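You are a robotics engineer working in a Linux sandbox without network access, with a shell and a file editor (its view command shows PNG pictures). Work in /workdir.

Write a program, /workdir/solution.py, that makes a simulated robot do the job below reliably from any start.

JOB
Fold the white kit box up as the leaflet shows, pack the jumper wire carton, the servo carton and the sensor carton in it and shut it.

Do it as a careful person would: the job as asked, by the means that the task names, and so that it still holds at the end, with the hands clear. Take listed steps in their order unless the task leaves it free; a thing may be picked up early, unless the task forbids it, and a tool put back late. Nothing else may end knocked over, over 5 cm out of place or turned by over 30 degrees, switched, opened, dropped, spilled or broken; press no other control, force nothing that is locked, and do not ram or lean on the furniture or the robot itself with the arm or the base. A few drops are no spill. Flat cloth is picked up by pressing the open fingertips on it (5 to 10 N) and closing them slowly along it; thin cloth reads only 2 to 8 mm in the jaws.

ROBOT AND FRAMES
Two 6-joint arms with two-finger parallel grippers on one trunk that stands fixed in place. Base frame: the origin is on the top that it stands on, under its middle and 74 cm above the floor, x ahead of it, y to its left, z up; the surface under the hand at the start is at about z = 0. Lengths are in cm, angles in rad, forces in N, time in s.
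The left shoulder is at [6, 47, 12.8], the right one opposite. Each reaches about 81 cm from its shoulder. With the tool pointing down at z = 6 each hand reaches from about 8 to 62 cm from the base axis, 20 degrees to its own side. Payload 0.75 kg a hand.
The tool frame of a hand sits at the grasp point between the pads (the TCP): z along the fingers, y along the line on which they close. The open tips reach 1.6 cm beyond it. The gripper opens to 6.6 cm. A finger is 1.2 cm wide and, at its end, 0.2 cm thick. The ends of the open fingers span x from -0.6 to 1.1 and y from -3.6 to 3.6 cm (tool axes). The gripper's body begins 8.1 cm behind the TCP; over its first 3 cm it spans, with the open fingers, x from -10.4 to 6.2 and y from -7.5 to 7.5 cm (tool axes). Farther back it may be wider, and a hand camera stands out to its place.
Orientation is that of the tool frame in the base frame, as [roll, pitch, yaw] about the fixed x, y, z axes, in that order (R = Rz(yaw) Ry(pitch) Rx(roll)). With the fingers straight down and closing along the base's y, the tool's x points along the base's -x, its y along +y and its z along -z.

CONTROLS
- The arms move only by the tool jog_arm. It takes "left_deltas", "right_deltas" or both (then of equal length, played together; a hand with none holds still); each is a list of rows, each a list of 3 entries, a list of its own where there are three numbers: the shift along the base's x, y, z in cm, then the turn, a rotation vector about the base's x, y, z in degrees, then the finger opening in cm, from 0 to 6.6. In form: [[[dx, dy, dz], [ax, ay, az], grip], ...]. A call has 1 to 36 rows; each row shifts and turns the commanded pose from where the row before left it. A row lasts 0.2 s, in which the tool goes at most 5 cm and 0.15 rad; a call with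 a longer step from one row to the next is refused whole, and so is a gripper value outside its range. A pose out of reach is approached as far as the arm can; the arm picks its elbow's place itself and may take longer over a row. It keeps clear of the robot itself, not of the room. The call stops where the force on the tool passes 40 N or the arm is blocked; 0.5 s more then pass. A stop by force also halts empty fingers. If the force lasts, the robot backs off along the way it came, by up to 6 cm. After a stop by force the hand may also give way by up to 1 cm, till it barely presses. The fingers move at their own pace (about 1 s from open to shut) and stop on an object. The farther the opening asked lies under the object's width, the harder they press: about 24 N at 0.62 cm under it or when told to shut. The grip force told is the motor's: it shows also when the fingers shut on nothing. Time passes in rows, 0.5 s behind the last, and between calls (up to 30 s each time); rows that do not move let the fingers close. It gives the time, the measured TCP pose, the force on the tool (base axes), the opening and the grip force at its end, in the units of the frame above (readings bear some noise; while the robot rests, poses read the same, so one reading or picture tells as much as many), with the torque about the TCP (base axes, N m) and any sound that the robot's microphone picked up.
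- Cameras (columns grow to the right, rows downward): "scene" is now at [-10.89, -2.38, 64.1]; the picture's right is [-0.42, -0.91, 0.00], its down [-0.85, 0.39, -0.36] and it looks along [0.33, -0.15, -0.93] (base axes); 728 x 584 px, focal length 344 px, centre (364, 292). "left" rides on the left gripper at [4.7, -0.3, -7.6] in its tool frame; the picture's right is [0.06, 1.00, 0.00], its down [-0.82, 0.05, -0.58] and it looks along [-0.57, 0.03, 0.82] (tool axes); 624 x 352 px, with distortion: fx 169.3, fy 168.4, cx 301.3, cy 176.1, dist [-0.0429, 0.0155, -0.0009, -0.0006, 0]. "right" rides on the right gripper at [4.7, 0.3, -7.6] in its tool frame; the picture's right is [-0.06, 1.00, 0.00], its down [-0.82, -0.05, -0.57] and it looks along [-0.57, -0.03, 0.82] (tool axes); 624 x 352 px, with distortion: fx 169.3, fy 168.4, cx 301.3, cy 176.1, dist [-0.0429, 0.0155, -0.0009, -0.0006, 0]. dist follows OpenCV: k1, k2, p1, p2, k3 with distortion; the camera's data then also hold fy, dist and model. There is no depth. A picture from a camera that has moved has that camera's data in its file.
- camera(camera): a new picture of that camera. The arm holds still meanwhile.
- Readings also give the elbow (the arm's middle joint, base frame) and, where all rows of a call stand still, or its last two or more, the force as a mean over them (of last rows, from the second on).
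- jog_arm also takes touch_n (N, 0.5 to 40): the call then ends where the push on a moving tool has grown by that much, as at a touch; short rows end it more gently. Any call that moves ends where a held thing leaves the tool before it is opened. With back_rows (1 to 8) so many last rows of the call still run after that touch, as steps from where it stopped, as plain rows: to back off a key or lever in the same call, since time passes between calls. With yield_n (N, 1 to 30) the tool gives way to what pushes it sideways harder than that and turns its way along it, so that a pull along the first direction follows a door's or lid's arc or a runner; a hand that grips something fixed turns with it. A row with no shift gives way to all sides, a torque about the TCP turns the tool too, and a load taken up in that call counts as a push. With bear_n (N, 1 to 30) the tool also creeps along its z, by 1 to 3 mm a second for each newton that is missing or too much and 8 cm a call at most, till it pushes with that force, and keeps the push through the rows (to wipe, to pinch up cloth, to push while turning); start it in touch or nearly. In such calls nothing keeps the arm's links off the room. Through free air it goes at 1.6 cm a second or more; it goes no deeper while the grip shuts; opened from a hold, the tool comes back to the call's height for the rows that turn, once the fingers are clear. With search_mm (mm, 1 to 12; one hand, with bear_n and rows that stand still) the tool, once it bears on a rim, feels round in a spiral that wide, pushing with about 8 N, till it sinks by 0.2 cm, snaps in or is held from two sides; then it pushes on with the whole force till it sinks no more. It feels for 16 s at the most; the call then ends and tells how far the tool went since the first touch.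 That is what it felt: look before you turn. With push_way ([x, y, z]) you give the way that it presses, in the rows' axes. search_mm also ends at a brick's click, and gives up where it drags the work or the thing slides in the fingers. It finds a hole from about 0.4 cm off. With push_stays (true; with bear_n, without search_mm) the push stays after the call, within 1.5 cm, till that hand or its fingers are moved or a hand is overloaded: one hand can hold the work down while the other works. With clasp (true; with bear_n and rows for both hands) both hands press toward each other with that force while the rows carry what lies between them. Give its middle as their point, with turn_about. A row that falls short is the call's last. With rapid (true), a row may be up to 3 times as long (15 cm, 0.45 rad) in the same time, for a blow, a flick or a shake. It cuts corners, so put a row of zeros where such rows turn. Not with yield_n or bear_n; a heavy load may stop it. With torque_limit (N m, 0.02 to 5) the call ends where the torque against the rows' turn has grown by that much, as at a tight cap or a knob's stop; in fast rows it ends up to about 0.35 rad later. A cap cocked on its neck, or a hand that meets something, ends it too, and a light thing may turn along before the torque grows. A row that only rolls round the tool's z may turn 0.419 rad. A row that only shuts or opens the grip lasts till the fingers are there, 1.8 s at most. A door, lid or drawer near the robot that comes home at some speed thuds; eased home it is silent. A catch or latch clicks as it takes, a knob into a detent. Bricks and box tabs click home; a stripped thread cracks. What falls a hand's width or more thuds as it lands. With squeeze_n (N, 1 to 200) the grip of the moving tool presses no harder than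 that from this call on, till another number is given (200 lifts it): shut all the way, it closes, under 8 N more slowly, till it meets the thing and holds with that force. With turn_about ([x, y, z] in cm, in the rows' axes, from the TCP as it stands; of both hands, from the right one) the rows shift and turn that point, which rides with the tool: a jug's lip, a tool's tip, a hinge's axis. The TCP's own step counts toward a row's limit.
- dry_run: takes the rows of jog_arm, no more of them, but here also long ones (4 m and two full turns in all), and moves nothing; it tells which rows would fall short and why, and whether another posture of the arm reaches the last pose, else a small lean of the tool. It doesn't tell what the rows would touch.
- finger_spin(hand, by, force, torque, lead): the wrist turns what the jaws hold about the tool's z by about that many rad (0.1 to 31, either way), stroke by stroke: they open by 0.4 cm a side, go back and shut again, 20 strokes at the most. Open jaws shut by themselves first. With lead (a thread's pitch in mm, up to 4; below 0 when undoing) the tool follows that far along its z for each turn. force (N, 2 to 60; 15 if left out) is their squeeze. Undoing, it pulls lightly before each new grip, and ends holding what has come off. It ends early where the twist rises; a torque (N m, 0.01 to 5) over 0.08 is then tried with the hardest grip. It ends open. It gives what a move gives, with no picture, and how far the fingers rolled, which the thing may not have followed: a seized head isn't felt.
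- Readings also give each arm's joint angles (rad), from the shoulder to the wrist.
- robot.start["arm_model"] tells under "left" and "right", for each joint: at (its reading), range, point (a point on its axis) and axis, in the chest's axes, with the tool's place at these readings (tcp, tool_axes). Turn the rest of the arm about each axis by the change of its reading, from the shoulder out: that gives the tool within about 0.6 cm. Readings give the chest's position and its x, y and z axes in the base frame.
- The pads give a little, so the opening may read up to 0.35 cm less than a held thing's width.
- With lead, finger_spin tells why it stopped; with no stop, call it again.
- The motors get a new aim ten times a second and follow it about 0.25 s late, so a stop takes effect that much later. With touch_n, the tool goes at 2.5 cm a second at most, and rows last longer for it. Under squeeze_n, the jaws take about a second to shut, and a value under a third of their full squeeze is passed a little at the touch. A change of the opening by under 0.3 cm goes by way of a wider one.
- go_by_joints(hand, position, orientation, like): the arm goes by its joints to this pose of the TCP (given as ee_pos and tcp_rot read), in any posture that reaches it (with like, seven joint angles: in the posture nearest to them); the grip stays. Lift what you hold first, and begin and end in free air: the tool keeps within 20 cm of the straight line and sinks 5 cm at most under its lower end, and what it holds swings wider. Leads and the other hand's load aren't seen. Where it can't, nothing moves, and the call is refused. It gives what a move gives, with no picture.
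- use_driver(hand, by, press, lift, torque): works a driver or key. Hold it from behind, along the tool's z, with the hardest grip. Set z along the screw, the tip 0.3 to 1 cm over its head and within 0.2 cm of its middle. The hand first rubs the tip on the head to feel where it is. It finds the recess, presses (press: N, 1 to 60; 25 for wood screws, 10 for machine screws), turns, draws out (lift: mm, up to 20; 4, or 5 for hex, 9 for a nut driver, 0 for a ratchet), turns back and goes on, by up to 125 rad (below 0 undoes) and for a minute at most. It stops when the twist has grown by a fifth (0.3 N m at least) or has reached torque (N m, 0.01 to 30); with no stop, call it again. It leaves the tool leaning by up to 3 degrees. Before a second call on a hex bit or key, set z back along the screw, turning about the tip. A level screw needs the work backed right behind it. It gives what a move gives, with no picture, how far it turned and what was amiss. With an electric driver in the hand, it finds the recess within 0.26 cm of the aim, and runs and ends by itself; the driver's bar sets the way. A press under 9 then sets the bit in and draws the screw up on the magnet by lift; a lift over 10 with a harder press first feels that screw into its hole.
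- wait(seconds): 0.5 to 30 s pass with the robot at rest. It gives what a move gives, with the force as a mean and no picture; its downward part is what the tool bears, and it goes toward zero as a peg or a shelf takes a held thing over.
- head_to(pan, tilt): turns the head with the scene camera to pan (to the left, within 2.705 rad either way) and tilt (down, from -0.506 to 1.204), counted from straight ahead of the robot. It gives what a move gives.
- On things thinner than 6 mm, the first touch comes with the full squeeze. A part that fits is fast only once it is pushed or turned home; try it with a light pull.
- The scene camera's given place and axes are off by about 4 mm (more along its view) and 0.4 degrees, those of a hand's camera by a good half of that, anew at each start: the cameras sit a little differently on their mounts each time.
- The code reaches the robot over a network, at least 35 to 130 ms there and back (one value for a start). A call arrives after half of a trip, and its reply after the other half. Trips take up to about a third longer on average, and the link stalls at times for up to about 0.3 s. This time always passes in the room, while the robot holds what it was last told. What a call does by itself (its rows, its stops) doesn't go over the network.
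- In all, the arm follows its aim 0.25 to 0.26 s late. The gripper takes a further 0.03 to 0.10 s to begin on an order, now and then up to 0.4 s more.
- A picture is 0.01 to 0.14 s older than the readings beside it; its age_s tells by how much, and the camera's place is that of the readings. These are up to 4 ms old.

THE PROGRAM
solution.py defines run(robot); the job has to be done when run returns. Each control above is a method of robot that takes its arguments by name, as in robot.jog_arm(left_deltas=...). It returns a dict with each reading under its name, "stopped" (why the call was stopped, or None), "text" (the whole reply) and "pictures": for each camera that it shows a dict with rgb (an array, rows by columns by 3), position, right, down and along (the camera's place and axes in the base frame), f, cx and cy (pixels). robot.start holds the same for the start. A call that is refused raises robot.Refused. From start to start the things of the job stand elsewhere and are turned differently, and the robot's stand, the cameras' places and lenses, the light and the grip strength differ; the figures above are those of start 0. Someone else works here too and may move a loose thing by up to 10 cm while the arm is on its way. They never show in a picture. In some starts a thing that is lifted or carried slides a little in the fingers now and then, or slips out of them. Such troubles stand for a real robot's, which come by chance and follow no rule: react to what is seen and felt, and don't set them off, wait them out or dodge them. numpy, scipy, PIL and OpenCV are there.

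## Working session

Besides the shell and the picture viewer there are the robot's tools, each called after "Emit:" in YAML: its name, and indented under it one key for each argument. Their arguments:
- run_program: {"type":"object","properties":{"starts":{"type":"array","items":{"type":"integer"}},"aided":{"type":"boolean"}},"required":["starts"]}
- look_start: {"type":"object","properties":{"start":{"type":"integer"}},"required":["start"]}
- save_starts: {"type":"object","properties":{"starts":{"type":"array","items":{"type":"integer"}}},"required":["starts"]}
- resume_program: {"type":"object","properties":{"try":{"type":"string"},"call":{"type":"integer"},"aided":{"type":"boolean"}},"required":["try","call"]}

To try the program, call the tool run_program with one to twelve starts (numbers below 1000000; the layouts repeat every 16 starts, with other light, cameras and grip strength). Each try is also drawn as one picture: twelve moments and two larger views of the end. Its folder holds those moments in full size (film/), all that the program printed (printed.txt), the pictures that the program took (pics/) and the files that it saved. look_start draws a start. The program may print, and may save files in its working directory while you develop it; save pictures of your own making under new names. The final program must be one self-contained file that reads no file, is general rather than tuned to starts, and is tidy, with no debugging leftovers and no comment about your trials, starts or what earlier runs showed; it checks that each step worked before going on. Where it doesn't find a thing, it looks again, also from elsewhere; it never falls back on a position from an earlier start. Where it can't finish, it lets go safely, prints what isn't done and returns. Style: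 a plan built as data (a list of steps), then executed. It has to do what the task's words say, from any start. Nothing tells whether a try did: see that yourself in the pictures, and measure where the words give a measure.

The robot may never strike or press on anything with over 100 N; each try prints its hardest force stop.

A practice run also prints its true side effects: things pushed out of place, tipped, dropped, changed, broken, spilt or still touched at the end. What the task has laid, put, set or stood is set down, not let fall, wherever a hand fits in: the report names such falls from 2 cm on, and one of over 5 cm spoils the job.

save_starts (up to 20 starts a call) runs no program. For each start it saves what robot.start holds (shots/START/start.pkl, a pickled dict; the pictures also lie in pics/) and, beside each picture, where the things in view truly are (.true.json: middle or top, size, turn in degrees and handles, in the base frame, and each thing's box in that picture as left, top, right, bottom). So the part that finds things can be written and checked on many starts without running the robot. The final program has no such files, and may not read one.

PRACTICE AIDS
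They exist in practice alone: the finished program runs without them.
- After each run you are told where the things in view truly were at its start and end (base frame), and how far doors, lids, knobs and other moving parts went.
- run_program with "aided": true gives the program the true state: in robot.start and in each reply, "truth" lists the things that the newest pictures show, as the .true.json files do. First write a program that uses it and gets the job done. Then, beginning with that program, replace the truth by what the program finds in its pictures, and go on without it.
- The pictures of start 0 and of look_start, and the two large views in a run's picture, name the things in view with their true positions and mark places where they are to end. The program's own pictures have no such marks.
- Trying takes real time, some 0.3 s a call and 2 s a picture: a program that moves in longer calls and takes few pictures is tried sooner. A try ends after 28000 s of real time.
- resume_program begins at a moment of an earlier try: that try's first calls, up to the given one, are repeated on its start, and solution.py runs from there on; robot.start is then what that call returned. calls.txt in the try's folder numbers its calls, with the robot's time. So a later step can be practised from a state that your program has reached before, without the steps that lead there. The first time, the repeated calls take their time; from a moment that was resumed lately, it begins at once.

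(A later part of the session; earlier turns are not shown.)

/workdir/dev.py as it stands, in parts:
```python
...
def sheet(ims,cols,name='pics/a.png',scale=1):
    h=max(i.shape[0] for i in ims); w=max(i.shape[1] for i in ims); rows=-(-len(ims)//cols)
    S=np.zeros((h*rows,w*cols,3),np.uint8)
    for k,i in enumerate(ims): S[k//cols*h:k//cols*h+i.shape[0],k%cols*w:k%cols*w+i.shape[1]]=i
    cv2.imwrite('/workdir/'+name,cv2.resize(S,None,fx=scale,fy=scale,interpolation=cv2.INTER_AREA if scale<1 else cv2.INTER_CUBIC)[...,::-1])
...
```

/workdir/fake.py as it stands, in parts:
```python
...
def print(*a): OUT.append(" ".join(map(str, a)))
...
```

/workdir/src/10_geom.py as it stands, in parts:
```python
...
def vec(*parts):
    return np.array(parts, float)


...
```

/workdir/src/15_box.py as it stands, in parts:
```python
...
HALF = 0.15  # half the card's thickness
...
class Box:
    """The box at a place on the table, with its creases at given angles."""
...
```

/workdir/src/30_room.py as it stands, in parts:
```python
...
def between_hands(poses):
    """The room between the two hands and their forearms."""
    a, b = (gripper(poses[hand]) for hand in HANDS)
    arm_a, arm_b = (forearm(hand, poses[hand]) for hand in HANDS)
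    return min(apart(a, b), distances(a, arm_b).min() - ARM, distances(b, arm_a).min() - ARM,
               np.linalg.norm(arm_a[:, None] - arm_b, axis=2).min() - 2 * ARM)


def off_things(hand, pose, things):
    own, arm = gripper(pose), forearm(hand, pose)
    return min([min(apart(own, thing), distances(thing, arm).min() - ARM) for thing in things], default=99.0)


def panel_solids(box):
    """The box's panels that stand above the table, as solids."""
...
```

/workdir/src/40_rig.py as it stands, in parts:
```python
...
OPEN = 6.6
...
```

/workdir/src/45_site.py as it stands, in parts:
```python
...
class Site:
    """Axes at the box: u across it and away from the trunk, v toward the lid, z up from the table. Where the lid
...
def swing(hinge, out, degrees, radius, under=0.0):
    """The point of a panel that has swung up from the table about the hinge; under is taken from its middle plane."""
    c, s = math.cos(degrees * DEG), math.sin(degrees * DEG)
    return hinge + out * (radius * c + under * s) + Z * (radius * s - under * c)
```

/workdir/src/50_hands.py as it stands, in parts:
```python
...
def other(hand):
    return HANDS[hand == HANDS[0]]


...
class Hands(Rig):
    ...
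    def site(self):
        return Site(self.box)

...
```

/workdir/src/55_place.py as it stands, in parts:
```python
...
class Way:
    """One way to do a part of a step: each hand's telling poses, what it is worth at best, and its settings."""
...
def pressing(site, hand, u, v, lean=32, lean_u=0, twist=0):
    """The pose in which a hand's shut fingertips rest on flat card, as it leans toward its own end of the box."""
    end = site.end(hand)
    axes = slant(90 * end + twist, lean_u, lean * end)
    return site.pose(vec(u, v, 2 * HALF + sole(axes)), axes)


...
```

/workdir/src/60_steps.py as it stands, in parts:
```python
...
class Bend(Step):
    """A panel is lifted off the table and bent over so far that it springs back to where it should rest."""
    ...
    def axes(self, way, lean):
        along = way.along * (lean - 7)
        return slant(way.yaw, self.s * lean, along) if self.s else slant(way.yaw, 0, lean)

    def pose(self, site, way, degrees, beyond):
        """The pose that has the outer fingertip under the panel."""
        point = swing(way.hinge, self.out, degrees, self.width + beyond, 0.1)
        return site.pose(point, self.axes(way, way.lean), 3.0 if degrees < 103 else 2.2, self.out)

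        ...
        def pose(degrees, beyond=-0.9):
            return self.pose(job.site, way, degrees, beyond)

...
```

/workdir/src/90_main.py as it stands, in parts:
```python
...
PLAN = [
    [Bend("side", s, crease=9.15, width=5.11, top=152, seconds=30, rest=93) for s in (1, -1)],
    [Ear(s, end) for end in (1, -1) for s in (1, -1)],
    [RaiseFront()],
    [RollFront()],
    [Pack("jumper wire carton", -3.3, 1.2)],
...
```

```bash
cd /workdir && cat src/55_place.py; sed -n 28,52p runs/074_start56/out.txt | cut -c1-200; sed -n 66,84p runs/074_start56/calls.txt | cut -c1-220
```

```text
# ---------------------------------------------------------------- where to put the box for a step

AMPLE = 2.5  # more room than this is of no use


class Way:
    """One way to do a part of a step: each hand's telling poses, what it is worth at best, and its settings."""

    def __init__(self, poses, worth=AMPLE, **settings):
        self.poses, self.worth = poses, worth
        self.__dict__.update(settings)


def rooms_of(ways, room, shifts):
    """The room that each way leaves, for each shift of the box."""
    known = {}
    for way in ways:
        for hand, poses in way.poses.items():
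            if id(poses) not in known:
                known[id(poses)] = room.for_hand(hand, poses, shifts)
    return np.array([np.min([known[id(poses)] for poses in way.poses.values()], 0).clip(max=AMPLE) + way.worth - AMPLE
                     for way in ways])


class Need:
    """The room that a step takes at the box."""

    def __init__(self, step, job):
        site = job.site
        self.step, self.box, self.parts = step, site.box, step.parts(job)
        self.points = thinned(np.vstack([panel_points(site.box.folded(folds)) for folds in [{}] + step.shapes(site)]))
        self.spoilt = [place - self.box.place for place in job.mishaps[str(step)]]

    def mishaps(self, shifts):
        """How often the step has failed near each shift of the box."""
        return sum(np.linalg.norm((shifts.moves - move) / (3.5, 3.5, 10), axis=1) < 1 for move in self.spoilt)

    def room(self, room, shifts=STAY):
        """The least room that is left at each shift. The card needs less of it than the hands."""
        card = room.for_box(self.box, self.points, shifts)
        return np.min([np.maximum(card, 0.7 + 0.5 * card)] + [rooms_of(ways, room, shifts).max(0) for ways in self.parts], 0)

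    def ways(self, room, shifts=STAY):
        """The best way for each part, at one place."""
        return [ways[np.argmax(rooms_of(ways, room, shifts))] for ways in self.parts]

    def ground(self, ways=None):
        """The points near the table that the box and the hands pass."""
        poses = [pose for way in ways or [ways[0] for ways in self.parts] for poses in way.poses.values() for pose in poses]
        points = np.vstack([self.points] + [gripper(pose).points for pose in poses])
        return points[points[:, 2] < 3.5]


def gaps(points, shifts, name, lying):
    """How far a carton lies from the points, for each shift of them."""
    length, width, _ = CARTONS[name].size
    spine = lying.p + np.outer((-0.5, 0, 0.5), turn(Z, lying.yaw) @ X) * (length - width + 1)
    return spatial.cKDTree(points[:, :2]).query(shifts.undone(spine)[..., :2])[0].min(1) - width / 2 - 0.5


def crowding(points, shifts, cartons):
    """How many cartons lie among the points, for each shift of them."""
    return sum(gaps(points, shifts, *carton) < 1.5 for carton in cartons.items())


class Places:
    """The places to which the box can be taken, as a grid round where it is, with the cheapest route to each."""

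    def __init__(self, site, room, cartons, dislike):
        self.site, self.room, self.cartons, box = site, room, cartons, site.box
        here = vec(*box.centre[:2], (box.yaw + 90) % 180 - 90)
        axes = [step * np.arange(min(0, math.ceil((low - at) / step)), max(0, (high - at) // step) + 1)
                for at, (low, high, step) in zip(here, ((0, 38, 2), (-28, 28, 2), (-45, 45, 7)))]
        grid = np.stack(np.meshgrid(*axes, indexing="ij"), -1)
        self.shifts = Shifts(box.centre, grid)
        self.here = np.argmin(np.abs(self.shifts.moves).sum(1))
        # The box is best square to the robot, and where its walls won't shut the trunk in.
        u, v, _ = site.own(self.shifts.undone(np.zeros((1, 3)))[:, 0]).T
        self.astray = 0.6 * np.abs(self.shifts.moves[:, 2] + here[2]) + 300 * ((abs(u) < 12) & (v > -25) & (v < 12))
        self.points, self.carriers = thinned(panel_points(box)), carriers(site)
        self.link(np.arange(len(u)).reshape(grid.shape[:3]), dislike)

    def link(self, index, dislike):
        """Finds the routes in a graph with a layer for each way to hold the box, and a first one for none."""
        free = self.room.for_box(self.site.box, self.points, self.shifts)
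        toll = 1 + 12 * np.maximum(0, 2 - free) + 3 * crowding(self.points, self.shifts, self.cartons)
        toll += 30 * (free < min(0.5, free[self.here] - 0.2))
        passable, count, edges = free > min(-0.4, free[self.here] - 0.2), index.size, []
        padded = np.pad(index, 1, constant_values=-1)
        for layer, (way, room) in enumerate(zip(self.carriers, rooms_of(self.carriers, self.room, self.shifts)), 1):
            held = np.append(passable & (room > 0.8), False)
            nodes = np.flatnonzero(held)
            edges += [(nodes, nodes + layer * count, np.full(len(nodes), way.cost + dislike(way))),
                      (nodes + layer * count, nodes, np.ones(len(nodes)))]
            for step in itertools.product((-1, 0, 1), repeat=3):
                if any(step) and (way.turns or not step[2]):
                    ends = np.roll(padded, step, (0, 1, 2))[1:-1, 1:-1, 1:-1].ravel()[nodes]
                    a, b = nodes[held[ends]], ends[held[ends]]
                    edges.append((a + layer * count, b + layer * count, 2 * norm(step) * (toll[b] + AMPLE - room[b])))
        a, b, cost = (np.concatenate(column) for column in zip(*edges))
        graph = sparse.csr_matrix((cost, (a, b)), shape=(count * (len(self.carriers) + 1),) * 2)
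        cost, self.before = sparse.csgraph.dijkstra(graph, indices=self.here, return_predecessors=True)
        self.cost = cost[:count]

    def best(self, needs):
        """The cheapest pair of a step's need and a place for it, as cost, need and place's number."""
        order, best = np.argsort(self.cost)[:np.isfinite(self.cost).sum()], (np.inf,)
        for batch in np.split(order, range(1, len(order), 400)):
            shifts = Shifts(self.site.box.centre, self.shifts.moves[batch])
            for need in needs:
                if self.cost[batch[0]] < best[0]:
                    room = need.room(self.room, shifts)
                    cost = (self.cost[batch] + 20 * (AMPLE - room) + 150 * np.maximum(0, 1.2 - room)
                            + 1000 * (room < 0.3)
                            + self.astray[batch] + 25 * crowding(need.ground(), shifts, self.cartons)
                            + 25 * need.mishaps(shifts))
                    best = min(best, (cost.min(), need, batch[np.argmin(cost)]), key=lambda option: option[0])
        return best

    def route(self, place):
        """The legs to a place: each a way to hold the box and the moves that it passes."""
        nodes, count = [place], len(self.cost)
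        while nodes[0] != self.here:
            nodes.insert(0, self.before[nodes[0]])
        return [(self.carriers[layer - 1], self.shifts.moves[np.array(list(run)) % count])
                for layer, run in itertools.groupby(nodes, lambda node: node // count) if layer]


def pressing(site, hand, u, v, lean=32, lean_u=0, twist=0):
    """The pose in which a hand's shut fingertips rest on flat card, as it leans toward its own end of the box."""
    end = site.end(hand)
    axes = slant(90 * end + twist, lean_u, lean * end)
    return site.pose(vec(u, v, 2 * HALF + sole(axes)), axes)


def carriers(site):
    """The ways to take hold of the box: to pinch a wall that stands, or to press on the card and drag it."""
    def pinch(hand, point, yaw):
        return Way({hand: [site.pose(point, slant(yaw), 3.0)]}, name=(hand, *point, yaw), turns=True, pinched=True, cost=20)

    def drag(spots, cost):
        poses = {hand: [pressing(site, hand, *spot)] for hand, spot in spots.items()}
        return Way(poses, name=tuple(spots.items()), turns=len(spots) > 1, pinched=False, cost=cost)

    ways = [drag({site.back: (0, 18, 16)}, 45)] if site.box.lid_angle < 5 else []
    if site.fold("front") > 80:
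        return ways + [pinch(site.front, vec(0, -8.3, 2.8), yaw) for yaw in (0, 180)]
    for s, hand in itertools.product((1, -1), HANDS):
        if site.fold("side", s) > 70:
            ways += [pinch(hand, vec(9.15 * s, 0, 3), yaw) for yaw in (90, -90)]
    return ways + [drag({site.back: (2, 4, 16)}, 35), drag({site.front: (2, 3, 25)}, 35),
                   drag({site.back: (2, 22, 20), site.front: (2, -5, 32)}, 35),
                   drag({site.back: (2, 20, 20), site.front: (4, -17, 32)}, 40)]
   leads [0.   0.77]
   look#52 l 98/234 bad=0.00 d=[ 0.  -0.   0.2] err(0.18,-0.07,-0.1) 
#52 107s scooped (12.2,20.2,5.0,t0) Sl=96 
#53 110s over -7.7 (12.2,20.2,5.0,t0) fl=-18 Sl=144 bl=-18  |l [-5.8  -0.01  2.83] F=[-7  8 27] g=2.07
#54 110s over -3.3 (12.2,20.2,5.0,t0) fl=-32 Sl=149 bl=-32  |l [-5.63 -0.01  2.55] F=[-7  5 25] g=2.10
#55 111s over -0.1 (12.2,20.2,5.0,t0) fl=-46 Sl=152 bl=-46  |l [-5.5  -0.02  2.35] F=[-7 -2 18] g=2.14
#56 112s over 3.3 (12.2,20.2,5.0,t0) fl=-59 Sl=155 bl=-59  |l [-5.38 -0.01  2.13] F=[-6 -3 15] g=2.16
   find 0.61 [11.9 19.6  4.9] 
   leads [ 0.   -0.57 -0.54 -0.38  0.05]
   look#62 s 342/468 bad=0.01 d=[-0.5 -0.5 -0.6] err(0.20,-0.25,-0.7) 
#62 157s located (11.7,19.9,5.0,t0) fl=-41 Sl=95 bl=-41 
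plan the far side room 1.8 move [0. 4. 7.] legs [3]
   look#64 l 131/211 bad=0.00 d=[-0.   0.2 -0. ] err(0.19,-0.10,-0.7) 
#65 168s pinched (11.8,19.9,5.0,t0) Sl=91  |l [-9.06  0.19  2.77] F=[-2 -3  8] g=0.19
#66 169s carried (11.9,23.6,11.0,t0)   |l [-8.68  2.79  2.94] F=[ -3 -11  -3] g=0.19
   find 0.61 [11.9 23.6 11.3] 
   look#69 s 331/466 bad=0.01 d=[ 0.2 -0.2 -0.3] err(0.20,-0.29,0.0) Sl+3
#69 176s located (11.9,23.7,11.0,t0)  
plan the far side room 1.5 move [0. 0. 0.] legs []
== the far side worth=2.0 hinge=[9.15 0.   0.15] yaw=90 lean=16 hand=left
   look#71 r 57/221 bad=0.00 d=[-0.   0.  -0.1] err(0.19,-0.29,-0.1) Sl+3
   look#77 l 13/186 bad=0.09 d=[ 0.  -0.2 -0. ] err(1.73,0.42,1.8) Sl-48
   strayed? 0.23 0.36
Trouble with the far side: the box isn't where it was.
#78 191s trouble (10.4,22.8,9.0,t0) Sl=142  |l [11.57 -0.48  2.31] F=[-5  9  2] g=6.60 |r [-3.25 -0.35  0.87] F=[ 3  5 13] g=0.01
66 169.1 s jog_arm
67 171.0 s jog_arm
68 175.5 s jog_arm
69 175.6 s camera
70 182.3 s jog_arm
71 182.4 s camera
72 184.1 s jog_arm
73 184.9 s jog_arm
74 185.7 s jog_arm
75 186.5 s jog_arm
76 190.6 s jog_arm
77 190.7 s camera
78 190.9 s camera
79 193.3 s jog_arm
80 195.5 s jog_arm
81 199.2 s jog_arm
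82 204.0 s jog_arm
83 204.1 s camera
84 214.9 s jog_arm
```

```bash
cd /workdir && cat dev.py; ls runs/074_start56/pics | head -50 | tr '\n' ' '; cat src/45_site.py
```

```text
import pickle,sys,glob,json,time
exec("".join(l for f in sorted(glob.glob('/workdir/src/[0-9][0-9]_*.py')) for l in open(f) if not l.endswith("# REAL\n")))
np.set_printoptions(precision=2,suppress=True,linewidth=200)
SHORT={'front':'F','top':'T','inner':'I','back':'B','lid':'L','flap':'P','right side':'Sr','left side':'Sl','right front ear':'fr','left front ear':'fl','right back ear':'br','left back ear':'bl','right wing':'Wr','left wing':'Wl'}
def sheet(ims,cols,name='pics/a.png',scale=1):
    h=max(i.shape[0] for i in ims); w=max(i.shape[1] for i in ims); rows=-(-len(ims)//cols)
    S=np.zeros((h*rows,w*cols,3),np.uint8)
    for k,i in enumerate(ims): S[k//cols*h:k//cols*h+i.shape[0],k%cols*w:k%cols*w+i.shape[1]]=i
    cv2.imwrite('/workdir/'+name,cv2.resize(S,None,fx=scale,fy=scale,interpolation=cv2.INTER_AREA if scale<1 else cv2.INTER_CUBIC)[...,::-1])
def load(run,f='log.pkl'): return pickle.load(open(glob.glob(f'/workdir/runs/{run}')[0]+'/'+f,'rb'))
def start(s): return pickle.load(open(f'/workdir/shots/{s}/start.pkl','rb'))
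def replay(L,after=False):
    """belief, view and arm of a logged picture"""
    B=Belief.__new__(Belief); B.x=(L.get('x1',L['x']) if after else L['x']).copy(); B.P=L['P'].astype(float); B.mounts=L['mounts']
    arm=Arm(L['cam'],L['r']) if L['cam']!='scene' else None
    return B,B.view(L['cam'],{**L['pic'],'rgb':cv2.imdecode(L['pic']['rgb'],1)},arm),arm
def wire(view,box,col=(0,255,0),im=None):
    im=view.rgb.copy() if im is None else im
    for n in NAMES:
        c=box.corners(n); P=np.vstack([np.linspace(a,b,20) for a,b in zip(c,np.roll(c,-1,0))]); ok=view.local(P)[:,2]>1; uv=np.clip(view.pixels(P),-3000,3000).astype(int)
        for k in range(len(P)-1):
            if ok[k] and ok[k+1]: cv2.line(im,tuple(map(int,uv[k])),tuple(map(int,uv[k+1])),col,1)
    return im
def pic(L,after=True):
    B,v,_=replay(L,after); im=wire(v,B.box); cv2.putText(im,f"#{L['n']}",(5,20),0,0.6,(255,255,0),2); return im
def pics(run,ns,cols=2,scale=1):
    log=load(run); sheet([pic(min(log,key=lambda L:abs(L['n']-n))) for n in ns],cols,scale=scale)
def errs(B,T,lim=3):
    e={k:(B.x[B.KEYS.index(k)]-v+180)%360-180 for k,v in T.items()}
    return "(%.2f,%.2f,%.1f) "%tuple(e.get(k,0) for k in("x","y","yaw"))+" ".join(f"{SHORT[k]}{v:+.0f}" for k,v in e.items() if k in FOLDS and abs(v)>lim)
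def room_of(run):
    t,h=load(run,'state.pkl')[0][1]['room']; return Room(t,h.astype(float))
000_left.json 000_left.png 000_right.json 000_right.png 000_scene.json 000_scene.png 006_scene.json 006_scene.png 008_left.json 008_left.png 011_left.json 011_left.png 013_left.json 013_left.png 017_right.json 017_right.png 020_right.json 020_right.png 022_right.json 022_right.png 027_left.json 027_left.png 028_scene.json 028_scene.png 036_scene.json 036_scene.png 039_left.json 039_left.png 046_scene.json 046_scene.png 049_right.json 049_right.png 057_left.json 057_left.png 066_left.json 066_left.png 078_scene.json 078_scene.png 080_left.json 080_left.png 086_scene.json 086_scene.png 088_right.json 088_right.png 095_left.json 095_left.png 096_scene.json 096_scene.png 102_scene.json 102_scene.png 
# ---------------------------------------------------------------- poses at the box

class Site:
    """Axes at the box: u across it and away from the trunk, v toward the lid, z up from the table. Where the lid
    lies to the robot's right they are a mirror image, and the hands change roles."""

    def __init__(self, box):
        self.box, self.mirror = box, 1 if math.cos(box.yaw * DEG) > 0 else -1
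        self.R = box.R * (self.mirror, 1, 1)
        self.front, self.back = HANDS[::-self.mirror]

    def end(self, hand):
        """Which way along v this hand's shoulder lies."""
        return 1 if hand == self.back else -1

    def name(self, part, s=0):
        return named(part, s * self.mirror) if s else part

    def fold(self, part, s=0):
        return self.box.folds[self.name(part, s)]

    def at(self, point):
        return self.box.centre + self.R @ point

    def own(self, point):
        return (point - self.box.centre) @ self.R

    def on(self, part, s, point):
        """Where a point of the flat blank is now, in these axes."""
        return self.own(self.box.on(self.name(part, s), vec(*point) * (self.mirror, 1, 1)))

    def pose(self, point, axes, grip=0.0, finger=None):
        """The pose that has the middle of the fingertips at the point, or the tip of the finger on that side."""
        tips = point - (grip / 2 * np.sign(axes[:, 1] @ finger) * axes[:, 1] if finger is not None else 0)
        R = self.R @ axes * (1, self.mirror, 1)
        return Pose(self.at(tips) - R @ TIP, R, grip)


def slant(yaw, lean_u=0.0, lean_v=0.0):
    """A tool's axes, with its camera toward the yaw and its body leaning so far along u and v."""
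    return frame(-vec(math.tan(lean_u * DEG), math.tan(lean_v * DEG), 1), turn(Z, yaw - 90) @ X)


def sole(axes):
    """How far the lowest corner of a fingertip lies under its middle."""
    return 0.52 * abs(axes[2, 0]) + 0.2 * abs(axes[2, 1])


def swing(hinge, out, degrees, radius, under=0.0):
    """The point of a panel that has swung up from the table about the hinge; under is taken from its middle plane."""
    c, s = math.cos(degrees * DEG), math.sin(degrees * DEG)
    return hinge + out * (radius * c + under * s) + Z * (radius * s - under * c)
```

```bash
cd /workdir && python3 -c "
from dev import *
d='runs/074_start56/pics/'
ims=[cv2.imread(d+f)[...,::-1] for f in ('086_scene.png','096_scene.png','088_right.png','095_left.png')]
sheet(ims,2)
"
```

```text
(no output)
```

View /workdir/pics/a.png

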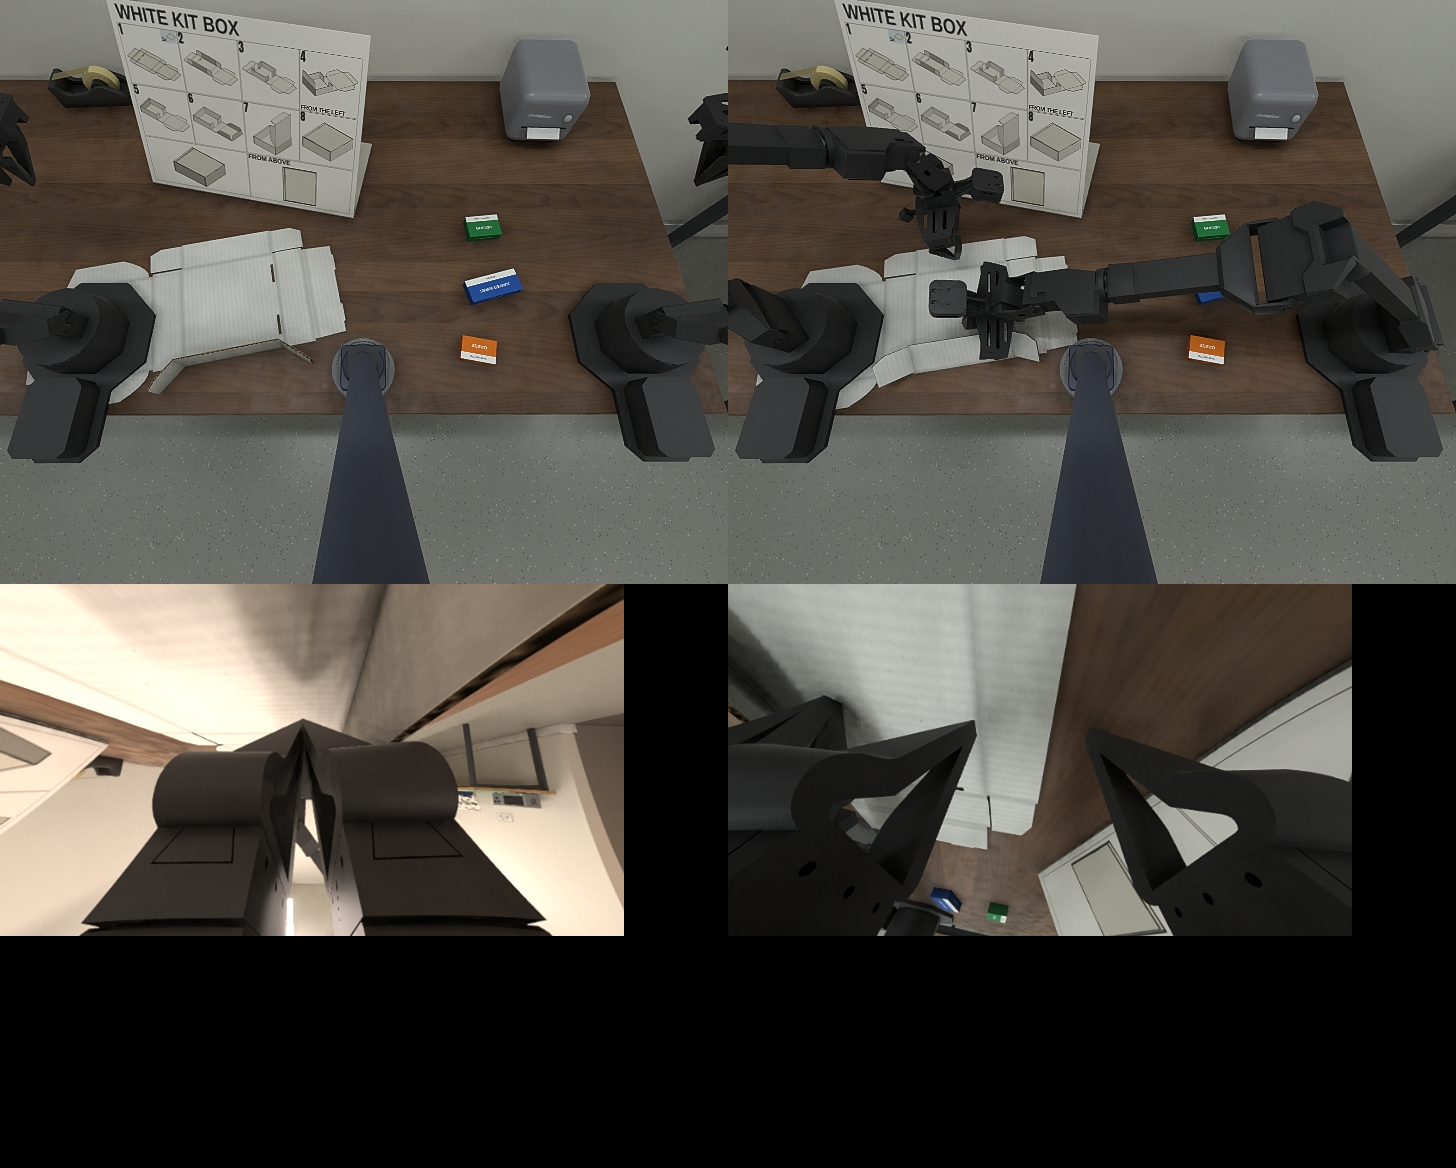

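```bash
cd /workdir && diff bak/c4/60_steps.py src/60_steps.py | head -60; cat src/30_room.py | sed -n 1,110p
```

```text
33a34,37
>     # Where the other hand holds the card down, and how it leans; the nearer to the crease the better.
>     HOLDS = {"side": [(5.65, 32, 10), (5.65, 44, 10)],
>              "wing": [(2, 44, 15), (3.2, 32, 15), (5.2, 32, 10), (5.2, 44, 10)],
>              "flap": [(23.8, 46, 40), (23.8, 46, -40), (23.5, 46, 0), (22.5, 38, 0), (21, 32, 0)]}
63c67
<         return site.pose(point, self.axes(way, way.lean), 3.0, self.out)
---
>         return site.pose(point, self.axes(way, way.lean), 3.0 if degrees < 103 else 2.2, self.out)
72,73c76
<                 holders = [(other(hand), pressing(site, other(hand), (3.5 - self.crease) * self.s, v, tilt, -10 * self.s))
<                            for tilt in (32, 44)]
---
>                 spots = [(-u * self.s, v, tilt, -away * self.s) for u, tilt, away in self.HOLDS[self.part]]
76c79
<                 holders = [(site.front, pressing(site, site.front, offset, v, tilt)) for v in (25.5, 23.5, 21) for tilt in (32, 44)]
---
>                 spots = [(offset, v, tilt, 0, twist) for v, tilt, twist in self.HOLDS[self.part]]
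83c86,87
<             ways += with_holders(site, [way], holders, 0.05 if self.s else 0.15)
---
>             holders = [(other(hand), pressing(site, other(hand), *spot)) for spot in spots]
>             ways += with_holders(site, [way], holders, 0.05 if self.part == "side" else 0.25)
201c205
<     PUSHES = [9, 9, 9, 8, 5, 4, 4, 4, 4]
---
>     PUSHES = [9, 9, 9, 8.5, 6.5, 5, 4, 4, 4]
217,218c221,222
<         return [front_ways(job.site, [(-20, 0.1, -7, OPEN), (-11, 9, -7, OPEN), (-17, 9.5, -24, 3),
<                                       (-20.6, 0.7, -24, 3), (-6, 11, -24, 3)])]
---
>         return [front_ways(job.site, [(-20, 0.1, -7, OPEN), (-11, 9, -7, OPEN), (-17, 9.5, -28, 3),
>                                       (-20.6, 0.7, -28, 3), (-6, 11, -28, 3)])]
222c226
<             return job.site.pose(point, slant(way.yaw, 0, -24), 3, -Y)
---
>             return job.site.pose(point, slant(way.yaw, 0, -28), 3, -Y)
227c231
<         over = [on_inner_wall(u, folds, 3.8) for folds in self.OVER]
---
>         over = [on_inner_wall(u, folds, max(3.8, 4.15 - 0.2 * k)) for k, folds in enumerate(self.OVER)]
229,230c233,234
<         for more in (1, 1.12, 1.25, 1, 1.25):
<             job.scoop(hand, edge, more * np.outer(self.PUSHES, Y), -Y, slant(way.yaw, 0, -7))
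---
>         for more, down in ((1.1, 6), (1.25, 9), (1, 2), (1.25, 6), (1.1, 9)):
>             job.scoop(hand, edge, more * np.outer(self.PUSHES, Y), -Y, slant(way.yaw, 0, -7), down)

# ---------------------------------------------------------------- room for the hands

FINGER = np.array([[(-0.3, 0, 0.9), (1.0, 0.4, 1.63)], [(-0.7, 0.1, 0), (1.15, 0.9, 0.9)],
                   [(-1.6, 0.15, -2.3), (1.9, 1.9, 0)], [(-2.7, 0.35, -7.6), (3, 2.7, -2.3)]])
BODY = np.array([[(-3, -7.5, -10.1), (3, 7.5, -7.6)], [(3, -2, -9.8), (6.2, 2, -7.3)],
                 [(-10.5, -2.3, -14.8), (-3, 2.3, -9.7)], [(-3.3, -3.7, -22), (3.3, 3.7, -10.1)]])
TRUNK = [(vec(0, 0, z), 5.3) for z in (0, 1.5)] + [(vec(-0.35 * max(0, z - 9), 0, z), 3.2) for z in range(4, 50, 2)]
BASE = np.array([[(-10, -7, 0), (10, 7, 3)], [(-7, -10, 0), (7, 10, 3)], [(-19, -6, 0), (0, 6, 8)],
                 [(-6, -6, 0), (6, 6, 18)]])
SHOULDER = [(10.5, 13.5), (6.5, 20)]  # radii and heights of what the hands keep out of at an arm's base
ARM = 4.0  # the forearm's radius
BALL = np.array([unit(way) for way in itertools.product((-1, 0, 1), repeat=3) if any(way)])
Solid = namedtuple("Solid", "p R blocks points")


def thinned(points, step=1.5):
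    return points[np.unique(np.round(points / step), axis=0, return_index=True)[1]]


def edge_points(blocks, step=2.0):
    """Points along the edges of blocks, each given by its lowest and its highest corner."""
    out = []
    for low, high in blocks:
        grid = np.stack(np.meshgrid(*[np.linspace(a, b, math.ceil((b - a) / step) + 1)
                                      for a, b in zip(low, high)]), -1).reshape(-1, 3)
        out.append(grid[((grid == low) | (grid == high)).sum(1) >= 2])
    return np.vstack(out)


FINGER_POINTS, BODY_POINTS = np.vstack([edge_points(FINGER[[0, 2]], 9), edge_points(FINGER[3:], 6)]), edge_points(BODY, 3)


def solid(p, R, blocks):
    blocks = np.array(blocks, float)
    return Solid(p, R, blocks, edge_points(blocks) @ R.T + p)


def gripper(pose, fingers=True):
    """The hand as a solid."""
    blocks, points = BODY, BODY_POINTS
    if fingers:
        one, rim = FINGER + pose.grip / 2 * Y, FINGER_POINTS + pose.grip / 2 * Y
        blocks = np.vstack([blocks, one, np.sort(one * (1, -1, 1), 1)])
        points = np.vstack([points, rim, rim * (1, -1, 1)])
    return Solid(pose.p, pose.R, blocks, points @ pose.R.T + pose.p)


def forearm(hand, pose):
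    """The middles of balls that fill the forearm."""
    return np.linspace(*posture(hand, pose.p, pose.R)[1:], 10)


def ball(middle, radius):
    return middle + radius * BALL


def robot_bodies(poses):
    """The robot as clouds of points, each filling a convex part."""
    bodies = [np.vstack([ball(*a), ball(*b)]) for a, b in zip(TRUNK, TRUNK[1:])]
    for hand, pose in poses.items():
        base, _, elbow, wrist = chain(hand, joints(hand, pose.p, pose.R)).points[:4]
        bodies += [edge_points([block], 30) + base * (1, 1, 0) for block in BASE] + [gripper(pose).points]
        bodies += [np.vstack([ball(a, 5), ball(b, 5)]) for a, b in ((base, elbow), (elbow, wrist))]
    return bodies


def distances(thing, points):
    """How far each point lies outside the solid."""
    own = ((points - thing.p) @ thing.R)[:, None]
    out = np.maximum(thing.blocks[:, 0] - own, own - thing.blocks[:, 1])
    return (np.linalg.norm(np.maximum(out, 0), axis=2) + np.minimum(out.max(2), 0)).min(1)


def apart(a, b):
    return min(distances(a, b.points).min(), distances(b, a.points).min())


def between_hands(poses):
    """The room between the two hands and their forearms."""
    a, b = (gripper(poses[hand]) for hand in HANDS)
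    arm_a, arm_b = (forearm(hand, poses[hand]) for hand in HANDS)
    return min(apart(a, b), distances(a, arm_b).min() - ARM, distances(b, arm_a).min() - ARM,
               np.linalg.norm(arm_a[:, None] - arm_b, axis=2).min() - 2 * ARM)


def off_things(hand, pose, things):
    own, arm = gripper(pose), forearm(hand, pose)
    return min([min(apart(own, thing), distances(thing, arm).min() - ARM) for thing in things], default=99.0)


def panel_solids(box):
    """The box's panels that stand above the table, as solids."""
    out = []
    for name, (R, t) in box.frames.items():
        if box.corners(name)[:, 2].max() > 1:
            outline = np.array(PANELS[name].outline)
            out.append(solid(t, R, [[(*outline.min(0), -HALF), (*outline.max(0), HALF)]]))
    return out


def panel_points(box, step=2.0):
    """Points spread over all panels."""
    clouds = []
    for name in NAMES:
        outline = np.array(PANELS[name].outline, np.float32)
        grid = itertools.product(*[np.arange(low, high, step) for low, high in zip(outline.min(0), outline.max(0))])
        inner = [(x, y, 0) for x, y in grid if cv2.pointPolygonTest(outline, (float(x), float(y)), True) > 0.8]
        clouds += [box.corners(name), box.on(name, np.vstack([RIM_AT[RIM_PANEL == NAMES.index(name)][::5], *inner]))]
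    return np.vstack(clouds)
```

```bash
cd /workdir && grep -h -A1 -E "^#.*trouble" runs/074_start53/out.txt runs/074_start56/out.txt | grep trouble | cut -c1-170; echo; for r in runs/074*; do echo $r; grep -E "^== the (far|near) side|pressed" $r/out.txt | awk '/^==/{h=$0; n=0} /pressed/{if(h!=""){print substr(h,1,90); print substr($0,1,150); h=""}}' | tail -2; done
```

```text
#84 183s trouble (21.5,-18.3,-179.0,t0)   |l [ 3.53 -0.04  1.08] F=[-1  2 12] g=0.00 |r [-11.44   0.58   2.35] F=[ 0 11  1] g=6.59
#137 284s trouble (23.5,-14.9,-178.0,t0) Sl=95  |l [3.73 0.02 1.14] F=[-1 -3 -1] g=0.00 |r [-8.84  0.42  3.9 ] F=[ 1 -1  1] g=6.57
#173 353s trouble (20.2,-18.9,179.0,t0)   |l [3.52 0.02 1.09] F=[-1  2 12] g=0.00 |r [-11.53   0.48   2.55] F=[ 0 10  2] g=6.56
#214 433s trouble (22.4,-17.8,-170.0,t0)   |l [3.35 0.07 1.1 ] F=[-2  1  9] g=0.00 |r [-11.53   0.69   2.49] F=[-2 10 -1] g=6.60
#245 498s trouble (19.0,-19.4,-179.0,t0)   |l [ 3.56 -0.11  1.07] F=[-2  1  8] g=0.00 |r [-11.53   0.69   2.46] F=[-1 10  0] g=6.60
#276 563s trouble (23.9,-15.7,171.0,t0)   |l [4.04 0.61 1.03] F=[ 0  2 12] g=0.04 |r [-11.65   0.33   2.46] F=[ 1 12  1] g=6.58
#306 631s last trouble (22.6,-13.8,175.0,t0)   |l [3.72 4.15 1.04] F=[0 2 9] g=0.04 |r [-11.48   4.35   2.46] F=[-1  8  1] g=6.58
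#78 191s trouble (10.4,22.8,9.0,t0) Sl=142  |l [11.57 -0.48  2.31] F=[-5  9  2] g=6.60 |r [-3.25 -0.35  0.87] F=[ 3  5 13] g=0.01
#100 254s trouble (10.9,23.2,14.0,t0) Sl=95  |l [11.64 -0.91  2.23] F=[ 1 -1  6] g=6.60 |r [-3.38 -0.55  0.89] F=[ 4  7 10] g=0.01
#122 316s trouble (11.4,23.5,18.0,t0) Sl=95  |l [11.86 -0.56  2.38] F=[-4  9  2] g=6.57 |r [-3.73 -0.76  0.9 ] F=[ 3  3 10] g=0.01
#145 378s trouble (8.3,21.3,29.0,t0) Sl=96  |l [11.59  3.84  2.5 ] F=[-1  9  1] g=6.58 |r [-3.98  3.03  0.9 ] F=[2 2 7] g=0.01
#167 440s trouble (11.2,19.4,27.0,t0) Sl=95  |l [11.5  -0.22  2.44] F=[1 0 6] g=6.58 |r [-3.87 -0.86  0.87] F=[ 1 -1  9] g=0.01
#200 516s trouble (8.0,20.8,29.0,t0) fl=-35  |l [11.53  4.16  2.66] F=[0 9 1] g=6.58 |r [-4.25  3.48  0.89] F=[2 1 7] g=0.01
#228 588s last trouble (12.8,19.6,13.0,t0)   |l [11.84  3.6   2.14] F=[2 0 5] g=6.59 |r [-3.14  3.71  0.86] F=[ 4  7 10] g=0.01

runs/074_start49
== the far side worth=2.0 hinge=[9.15 0.   0.15] yaw=90 lean=26 hand=right
#104 244s pressed (12.6,-23.2,170.0,t0) Sr=86  |r [14.27  0.01  0.  ] F=[16 -2 -1] g=6.59 |l [-5.62 -0.02  0.61] F=[-7 -5 22] g=0.00
runs/074_start50
== the far side worth=2.1 hinge=[9.15 0.   0.15] yaw=90 lean=16 hand=left
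#91 219s pressed (11.3,24.1,14.0,t0) Sl=86  |l [14.16 -0.04  0.04] F=[18 -8 -5] g=6.60 |r [-5.53 -0.14  0.43] F=[-3  5 23] g=0.00
runs/074_start51
== the far side worth=2.1 hinge=[9.15 4.   0.15] yaw=90 lean=26 hand=left
#87 220s pressed (13.9,20.5,26.0,t0) Sl=88  |l [14.29  4.22 -0.01] F=[16 -6 -1] g=6.65 |r [-5.55  4.1   1.19] F=[-3  3 23] g=0.00
runs/074_start52
== the near side worth=1.9 hinge=[-9.15  0.    0.15] yaw=90 lean=26 hand=right
#71 172s pressed (17.5,-18.9,-176.0,t0) Sl=88  |r [-14.26  -0.1    0.03] F=[-17   0  18] g=6.60 |l [ 5.59 -0.06  0.71] F=[ 5  1 23] g=0.02
runs/074_start53
== the near side worth=1.9 hinge=[-9.15  4.    0.15] yaw=90 lean=26 hand=right
#297 619s pressed (20.9,-14.0,177.0,t0) Sl=108  |r [-13.22   4.54  -0.07] F=[-2  9  1] g=6.60 |l [4.54 4.64 2.99] F=[-2  0 15] g=0.04
runs/074_start54
== the far side worth=2.1 hinge=[9.15 0.   0.15] yaw=90 lean=16 hand=left
#88 213s pressed (20.9,6.5,3.0,t0) Sl=87  |l [14.11 -0.01  0.01] F=[ 22 -14   2] g=6.59 |r [-5.52 -0.06  0.5 ] F=[-7 -1 23] g=0.01
runs/074_start56
== the far side worth=2.0 hinge=[9.15 4.   0.15] yaw=90 lean=26 hand=left
#191 504s pressed (8.0,20.8,29.0,t0) fl=-36 Sl=102  |l [13.84  4.21  0.03] F=[10 -3 10] g=6.59 |r [-4.23  3.49  0.89] F=[3 2 6] g=0.01
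runs/074_start57
== the near side worth=2.4 hinge=[-9.15 -4.    0.15] yaw=-90 lean=26 hand=right
#137 317s pressed (5.4,-14.0,18.0,t0) Sr=88  |r [-14.24  -3.98   0.02] F=[-15   4  13] g=6.61 |l [ 5.45 -3.72  0.49] F=[ 7  7 21] g=0.04
runs/074_start58
== the far side worth=2.0 hinge=[9.15 0.   0.15] yaw=90 lean=26 hand=right
#150 311s pressed (15.5,-19.5,179.0,t0) Sr=88  |r [14.23  0.1  -0.04] F=[21 -9  2] g=6.61 |l [-5.45  0.    0.7 ] F=[-6  2 19] g=0.00
runs/074_start60
== the far side worth=2.0 hinge=[9.15 4.   0.15] yaw=90 lean=26 hand=right
#64 155s pressed (19.2,-16.8,179.0,t0) Sr=88  |r [14.23  3.98 -0.04] F=[20 -7  2] g=6.62 |l [-5.64  4.06  0.52] F=[-6 -2 23] g=0.00
runs/074_start61
== the near side worth=2.0 hinge=[-9.15  0.    0.15] yaw=90 lean=26 hand=left
#73 174s pressed (17.8,19.1,1.0,t0) Sr=86  |l [-14.22  -0.01  -0.1 ] F=[-15  -3  -3] g=6.59 |r [ 5.75 -0.    0.55] F=[ 4 -2 24] g=0.02
runs/074_start63
== the far side worth=2.1 hinge=[9.15 4.   0.15] yaw=90 lean=26 hand=left
#227 537s pressed (3.1,-12.4,9.0,t0)   |l [14.2   4.04 -0.02] F=[14  1  9] g=6.58 |r [-5.5   3.9   0.53] F=[-6 -1 21] g=0.02
```

```bash
cd /workdir && cat > t14.py <<'E'
from dev import *
box=Box(20,0,0,{"left side":97,"left front ear":-40,"left back ear":-40}); site=Site(box)
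b=Bend("side",1,9.15,5.1,155,3,95)
print([ (str(s),vars(s)) for s in PLAN[0]][:2] if isinstance(PLAN[0],(list,tuple)) else PLAN[0])
pan=panel_solids(box)
for u in (5.65,4.5,3.5,2.5,1.5):
  for tilt in (32,44):
    for away in (10,5,0):
      out=[]
      for lean in (26,16):
        hand=site.back; end=1
        way=Way({},hinge=vec(9.15,0,HALF),yaw=90*end,along=0.6*end,lean=lean)
        edges=[swing(way.hinge,b.out,a,b.width+0.6) for a in (0,49)]
        work=[site.pose(e,b.axes(way,7),OPEN,b.out) for e in edges]+[b.pose(site,way,*at) for at in ((40,1.5),(4,1),(80,-.9),(155,-.9))]
        h=pressing(site,other(hand),-u,0,tilt,-away)
        out.append([between_hands({hand:p,other(hand):h}) for p in work])
      print(u,tilt,away,"wall %.2f"%off_things(other(hand),h,pan),np.round(np.min(out,1),1),np.argmin(out,1))
E
python3 t14.py; cat src/90_main.py
```

```text
[('the far side', {'part': 'side', 's': 1, 'crease': 9.15, 'width': 5.11, 'top': 152, 'seconds': 30, 'rest': 93, 'out': array([1., 0., 0.])}), ('the near side', {'part': 'side', 's': -1, 'crease': 9.15, 'width': 5.11, 'top': 152, 'seconds': 30, 'rest': 93, 'out': array([-1., -0., -0.])})]
5.65 32 10 wall -0.94 [3.5 1.7] [5 5]
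5.65 32 5 wall -0.45 [2.6 1.5] [5 5]
5.65 32 0 wall 0.03 [1.7 0.7] [5 5]
5.65 44 10 wall -0.97 [3.9 3. ] [1 5]
5.65 44 5 wall -0.46 [3.2 2.4] [1 5]
5.65 44 0 wall 0.03 [2.5 1.8] [1 5]
4.5 32 10 wall 0.20 [2.5 1.3] [5 5]
4.5 32 5 wall 0.70 [1.7 0.4] [5 5]
4.5 32 0 wall 1.18 [ 0.8 -0.2] [5 5]
4.5 44 10 wall 0.05 [2.9 2.5] [1 5]
4.5 44 5 wall 0.10 [2.2 2.1] [1 5]
4.5 44 0 wall 0.19 [1.5 1.5] [1 1]
3.5 32 10 wall 1.10 [1.8 0.5] [1 5]
3.5 32 5 wall 1.44 [1.  0.2] [1 5]
3.5 32 0 wall 1.81 [ 0.2 -0.2] [1 5]
3.5 44 10 wall 0.11 [2.2 2.2] [1 1]
3.5 44 5 wall -0.01 [1.6 1.6] [1 1]
3.5 44 0 wall 0.19 [1. 1.] [1 5]
2.5 32 10 wall 1.09 [0.8 0.5] [1 5]
2.5 32 5 wall 1.46 [-0. -0.] [1 1]
2.5 32 0 wall 1.87 [-0.8 -0.8] [1 1]
2.5 44 10 wall 0.11 [1.7 1.5] [1 5]
2.5 44 5 wall 0.10 [1.4 0.9] [1 5]
2.5 44 0 wall 0.19 [1.  0.2] [1 5]
1.5 32 10 wall 0.95 [-0.2 -0.2] [1 1]
1.5 32 5 wall 1.39 [-0.6 -0.6] [1 1]
1.5 32 0 wall 1.76 [-0.7 -0.8] [0 5]
1.5 44 10 wall 0.11 [1.5 0.6] [0 5]
1.5 44 5 wall 0.10 [ 1.3 -0.1] [0 5]
1.5 44 0 wall 0.19 [ 1.  -0.5] [1 5]


# ---------------------------------------------------------------- the plan

# The groups are done in this order, the steps within a group in any.
PLAN = [
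    [Bend("side", s, crease=9.15, width=5.11, top=152, seconds=30, rest=93) for s in (1, -1)],
    [Ear(s, end) for end in (1, -1) for s in (1, -1)],
    [RaiseFront()],
    [RollFront()],
    [Pack("jumper wire carton", -3.3, 1.2)],
    [Pack("servo carton", 3.2, 4.2)],
    [Pack("sensor carton", 3.2, -3.0)],
    [Bend("wing", s, crease=8.7, width=4.05, top=160, seconds=25, rest=100) for s in (1, -1)],
    [Bend("flap", 0, crease=30.04, width=4.22, top=122, seconds=0.5, rest=63)],
    [Lid()],
]
TRIES = 7  # for each step


def undone(job):
    """The steps that are left, in their groups."""
    return [left for group in PLAN if (left := [step for step in group if not step.done(job)])]


def attempt(job, steps):
    """Tries one of the steps, and looks at what has come of it."""
    step = steps[0]
    try:
        step, ways = job.make_room(steps)
        job.say(f"== {step}", *[f"{k}={v:.1f}" if isinstance(v, float) else f"{k}={v}" for way in ways for k, v in vars(way).items() if k not in ("poses", "held", "along")])  # DEV
        step.do(job, *ways)
    except Trouble as trouble:
        print(f"Trouble with {step}: {trouble}.")
        job.show("trouble", *HANDS)  # DEV
        job.clear_hands()
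    job.locate(step.outcomes(job.site))
    if not step.done(job):
        job.mishaps[str(step)].append(job.box.place)


def run(robot):
    job = Job(robot)
    try:
        job.begin()
        while undone(job) and all(len(places) < TRIES for places in job.mishaps.values()):
            attempt(job, undone(job)[0])
    except Trouble as trouble:
        print(f"Giving up: {trouble}.")
        job.clear_hands()
    left = ", ".join(str(step) for group in undone(job) for step in group)
    print(f"Not done: {left}." if left else "The box is folded, packed and shut.")
```

```bash
cd /workdir && sed -i 's/for u in (5.65,4.5,3.5,2.5,1.5):/for u in (4.5,4.2,3.8):/; s/for tilt in (32,44):/for tilt in (32,36,39):/; s/for away in (10,5,0):/for away in (14,10):/' t14.py && python3 t14.py | tail -18; grep -h -B3 "no room for its work" runs/074*/out.txt | grep -v "^--" | cut -c1-200 | head -50
```

```text
4.5 32 14 wall -0.22 [3.2 1.6] [5 5]
4.5 32 10 wall 0.20 [2.5 1.3] [5 5]
4.5 36 14 wall -0.17 [3.3 2.2] [1 5]
4.5 36 10 wall 0.08 [2.7 1.5] [1 5]
4.5 39 14 wall -0.34 [3.3 2.4] [1 5]
4.5 39 10 wall 0.11 [2.7 1.9] [1 5]
4.2 32 14 wall 0.08 [3.  1.6] [5 5]
4.2 32 10 wall 0.49 [2.3 1. ] [5 5]
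4.2 36 14 wall -0.09 [3.  1.9] [1 5]
4.2 36 10 wall 0.38 [2.4 1.4] [1 5]
4.2 39 14 wall -0.04 [3.1 2.2] [1 5]
4.2 39 10 wall 0.41 [2.4 1.7] [1 5]
3.8 32 14 wall 0.44 [2.7 1.4] [5 5]
3.8 32 10 wall 0.82 [2.  0.7] [5 5]
3.8 36 14 wall 0.31 [2.6 1.7] [1 5]
3.8 36 10 wall 0.77 [2.  1.2] [1 5]
3.8 39 14 wall 0.35 [2.7 2. ] [1 5]
3.8 39 10 wall 0.80 [2.1 1.6] [1 5]
   touch [-0.09  0.62 -0.16]
#450 1152s pressed (19.4,6.9,175.0,t0)   |r [ 3.88 34.22  0.04] F=[-5 19  1] g=6.60 |l [ 3.8  24.96  0.61] F=[ 0 -1 19] g=0.00
   room work hands -0.3 room 7.1 spare 0.56 low 0.1 tip [ 20.4  -22.82   3.61]
Trouble with the flap: the right hand has no room for its work.
   touch [-0.07  0.71 -0.21]
#493 1231s pressed (21.5,6.4,-179.0,t0)   |r [-0.17 33.98  0.02] F=[-5 16  1] g=6.60 |l [-0.36 24.77  0.6 ] F=[ 0 -3 20] g=0.00
   room work hands -0.4 room 7.1 spare 0.58 low 0.1 tip [ 21.73 -23.1    3.61]
Trouble with the flap: the right hand has no room for its work.
   touch [-0.05  0.7  -0.18]
#546 1325s pressed (21.9,12.0,-180.0,t0)   |r [-0.06 34.2   0.01] F=[-4 17  3] g=6.61 |l [-0.1  25.01  0.6 ] F=[ 1 -2 18] g=0.01
   room work hands -0.4 room 6.9 spare 0.61 low 0.1 tip [ 21.7  -17.42   3.61]
Trouble with the flap: the right hand has no room for its work.
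   touch [-0.06  0.77 -0.18]
#591 1403s pressed (22.0,13.3,180.0,t0)   |r [ 3.75 34.19 -0.02] F=[-3 18  6] g=6.61 |l [ 3.9  25.    0.58] F=[ 0 -2 18] g=0.01
   room work hands -0.3 room 5.2 spare 0.65 low 0.1 tip [ 25.48 -16.07   3.61]
Trouble with the flap: the right hand has no room for its work.
   touch [-0.04  0.64 -0.1 ]
#391 1050s pressed (17.0,-5.1,-1.0,t0)   |l [ 3.87 33.76  0.02] F=[-5 17  3] g=6.60 |r [ 3.62 24.86  0.55] F=[ 0  0 17] g=0.00
   room work hands -0.3 room 6.1 spare 0.57 low 0.1 tip [21.   24.38  3.61]
Trouble with the flap: the left hand has no room for its work.
   touch [-0.01  0.61 -0.18]
#451 1229s pressed (18.4,-4.9,2.0,t0)   |l [ 3.87 33.96  0.03] F=[-6 18  1] g=6.61 |r [ 3.81 24.64  0.63] F=[-1 -2 19] g=0.00
   room work hands -0.2 room 5.0 spare 0.57 low 0.1 tip [21.67 24.73  3.61]
Trouble with the flap: the left hand has no room for its work.
   touch [-0.04  0.64 -0.22]
#416 1101s pressed (18.8,7.1,180.0,t0)   |r [ 3.89 34.16 -0.05] F=[-8 23  4] g=6.60 |l [ 4.03 24.92  0.65] F=[ 1 -1 20] g=0.01
   room work hands -0.3 room 7.1 spare 0.59 low 0.1 tip [ 22.54 -22.54   3.61]
Trouble with the flap: the right hand has no room for its work.
   touch [-0.02  0.6  -0.19]
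#451 1164s pressed (18.9,8.4,179.0,t0)   |r [ 3.82 33.9  -0.03] F=[-4 17  4] g=6.58 |l [ 3.83 25.01  0.67] F=[ 1 -2 18] g=0.01
   room work hands -0.5 room 7.4 spare 0.59 low 0.1 tip [ 22.31 -21.26   3.61]
Trouble with the flap: the right hand has no room for its work.
   touch [-0.08  0.59 -0.16]
#359 961s pressed (20.7,-3.7,4.0,t0)   |l [ 3.81 34.03  0.  ] F=[-4 21 14] g=6.59 |r [ 3.53 24.69  0.55] F=[ 1 -1 18] g=0.00
   room work hands -0.2 room 6.7 spare 0.58 low 0.1 tip [22.74 25.98  3.61]
Trouble with the flap: the left hand has no room for its work.
   touch [-0.06  0.56 -0.16]
#463 1160s pressed (19.0,3.2,176.0,t0)   |r [ 3.86 33.91  0.03] F=[-7 17  2] g=6.59 |l [ 3.68 24.85  0.68] F=[ 0  0 17] g=0.00
   room work hands -0.5 room 6.2 spare 0.56 low 0.1 tip [ 22.28 -26.43   3.61]
Trouble with the flap: the right hand has no room for its work.
   touch [-0.06  0.61 -0.19]
#440 1154s pressed (18.2,-6.7,2.0,t0) P=2  |l [ 4.18 33.85  0.05] F=[-5 18  1] g=6.57 |r [ 4.   24.79  0.55] F=[ 1  0 18] g=0.00
   room work hands -0.3 room 6.9 spare 0.57 low 0.1 tip [21.47 22.86  3.61]
Trouble with the flap: the left hand has no room for its work.
   touch [-0.13  0.7  -0.18]
#631 1537s pressed (20.6,-27.4,9.0,t0)   |l [-0.17 34.22 -0.02] F=[-2 19  4] g=6.60 |r [ 0.1  25.05  0.63] F=[ 0 -2 18] g=0.00
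   room work hands -0.4 room 4.9 spare 0.76 low 0.1 tip [15.66  1.77  3.61]
Trouble with the flap: the left hand has no room for its work.
   touch [-0.07  0.71 -0.18]
#675 1616s pressed (21.0,-24.5,11.0,t0)   |l [-0.37 33.39  0.31] F=[-1 12  2] g=6.61 |r [-0.01 24.02  0.63] F=[ 0 -1 21] g=0.01
```

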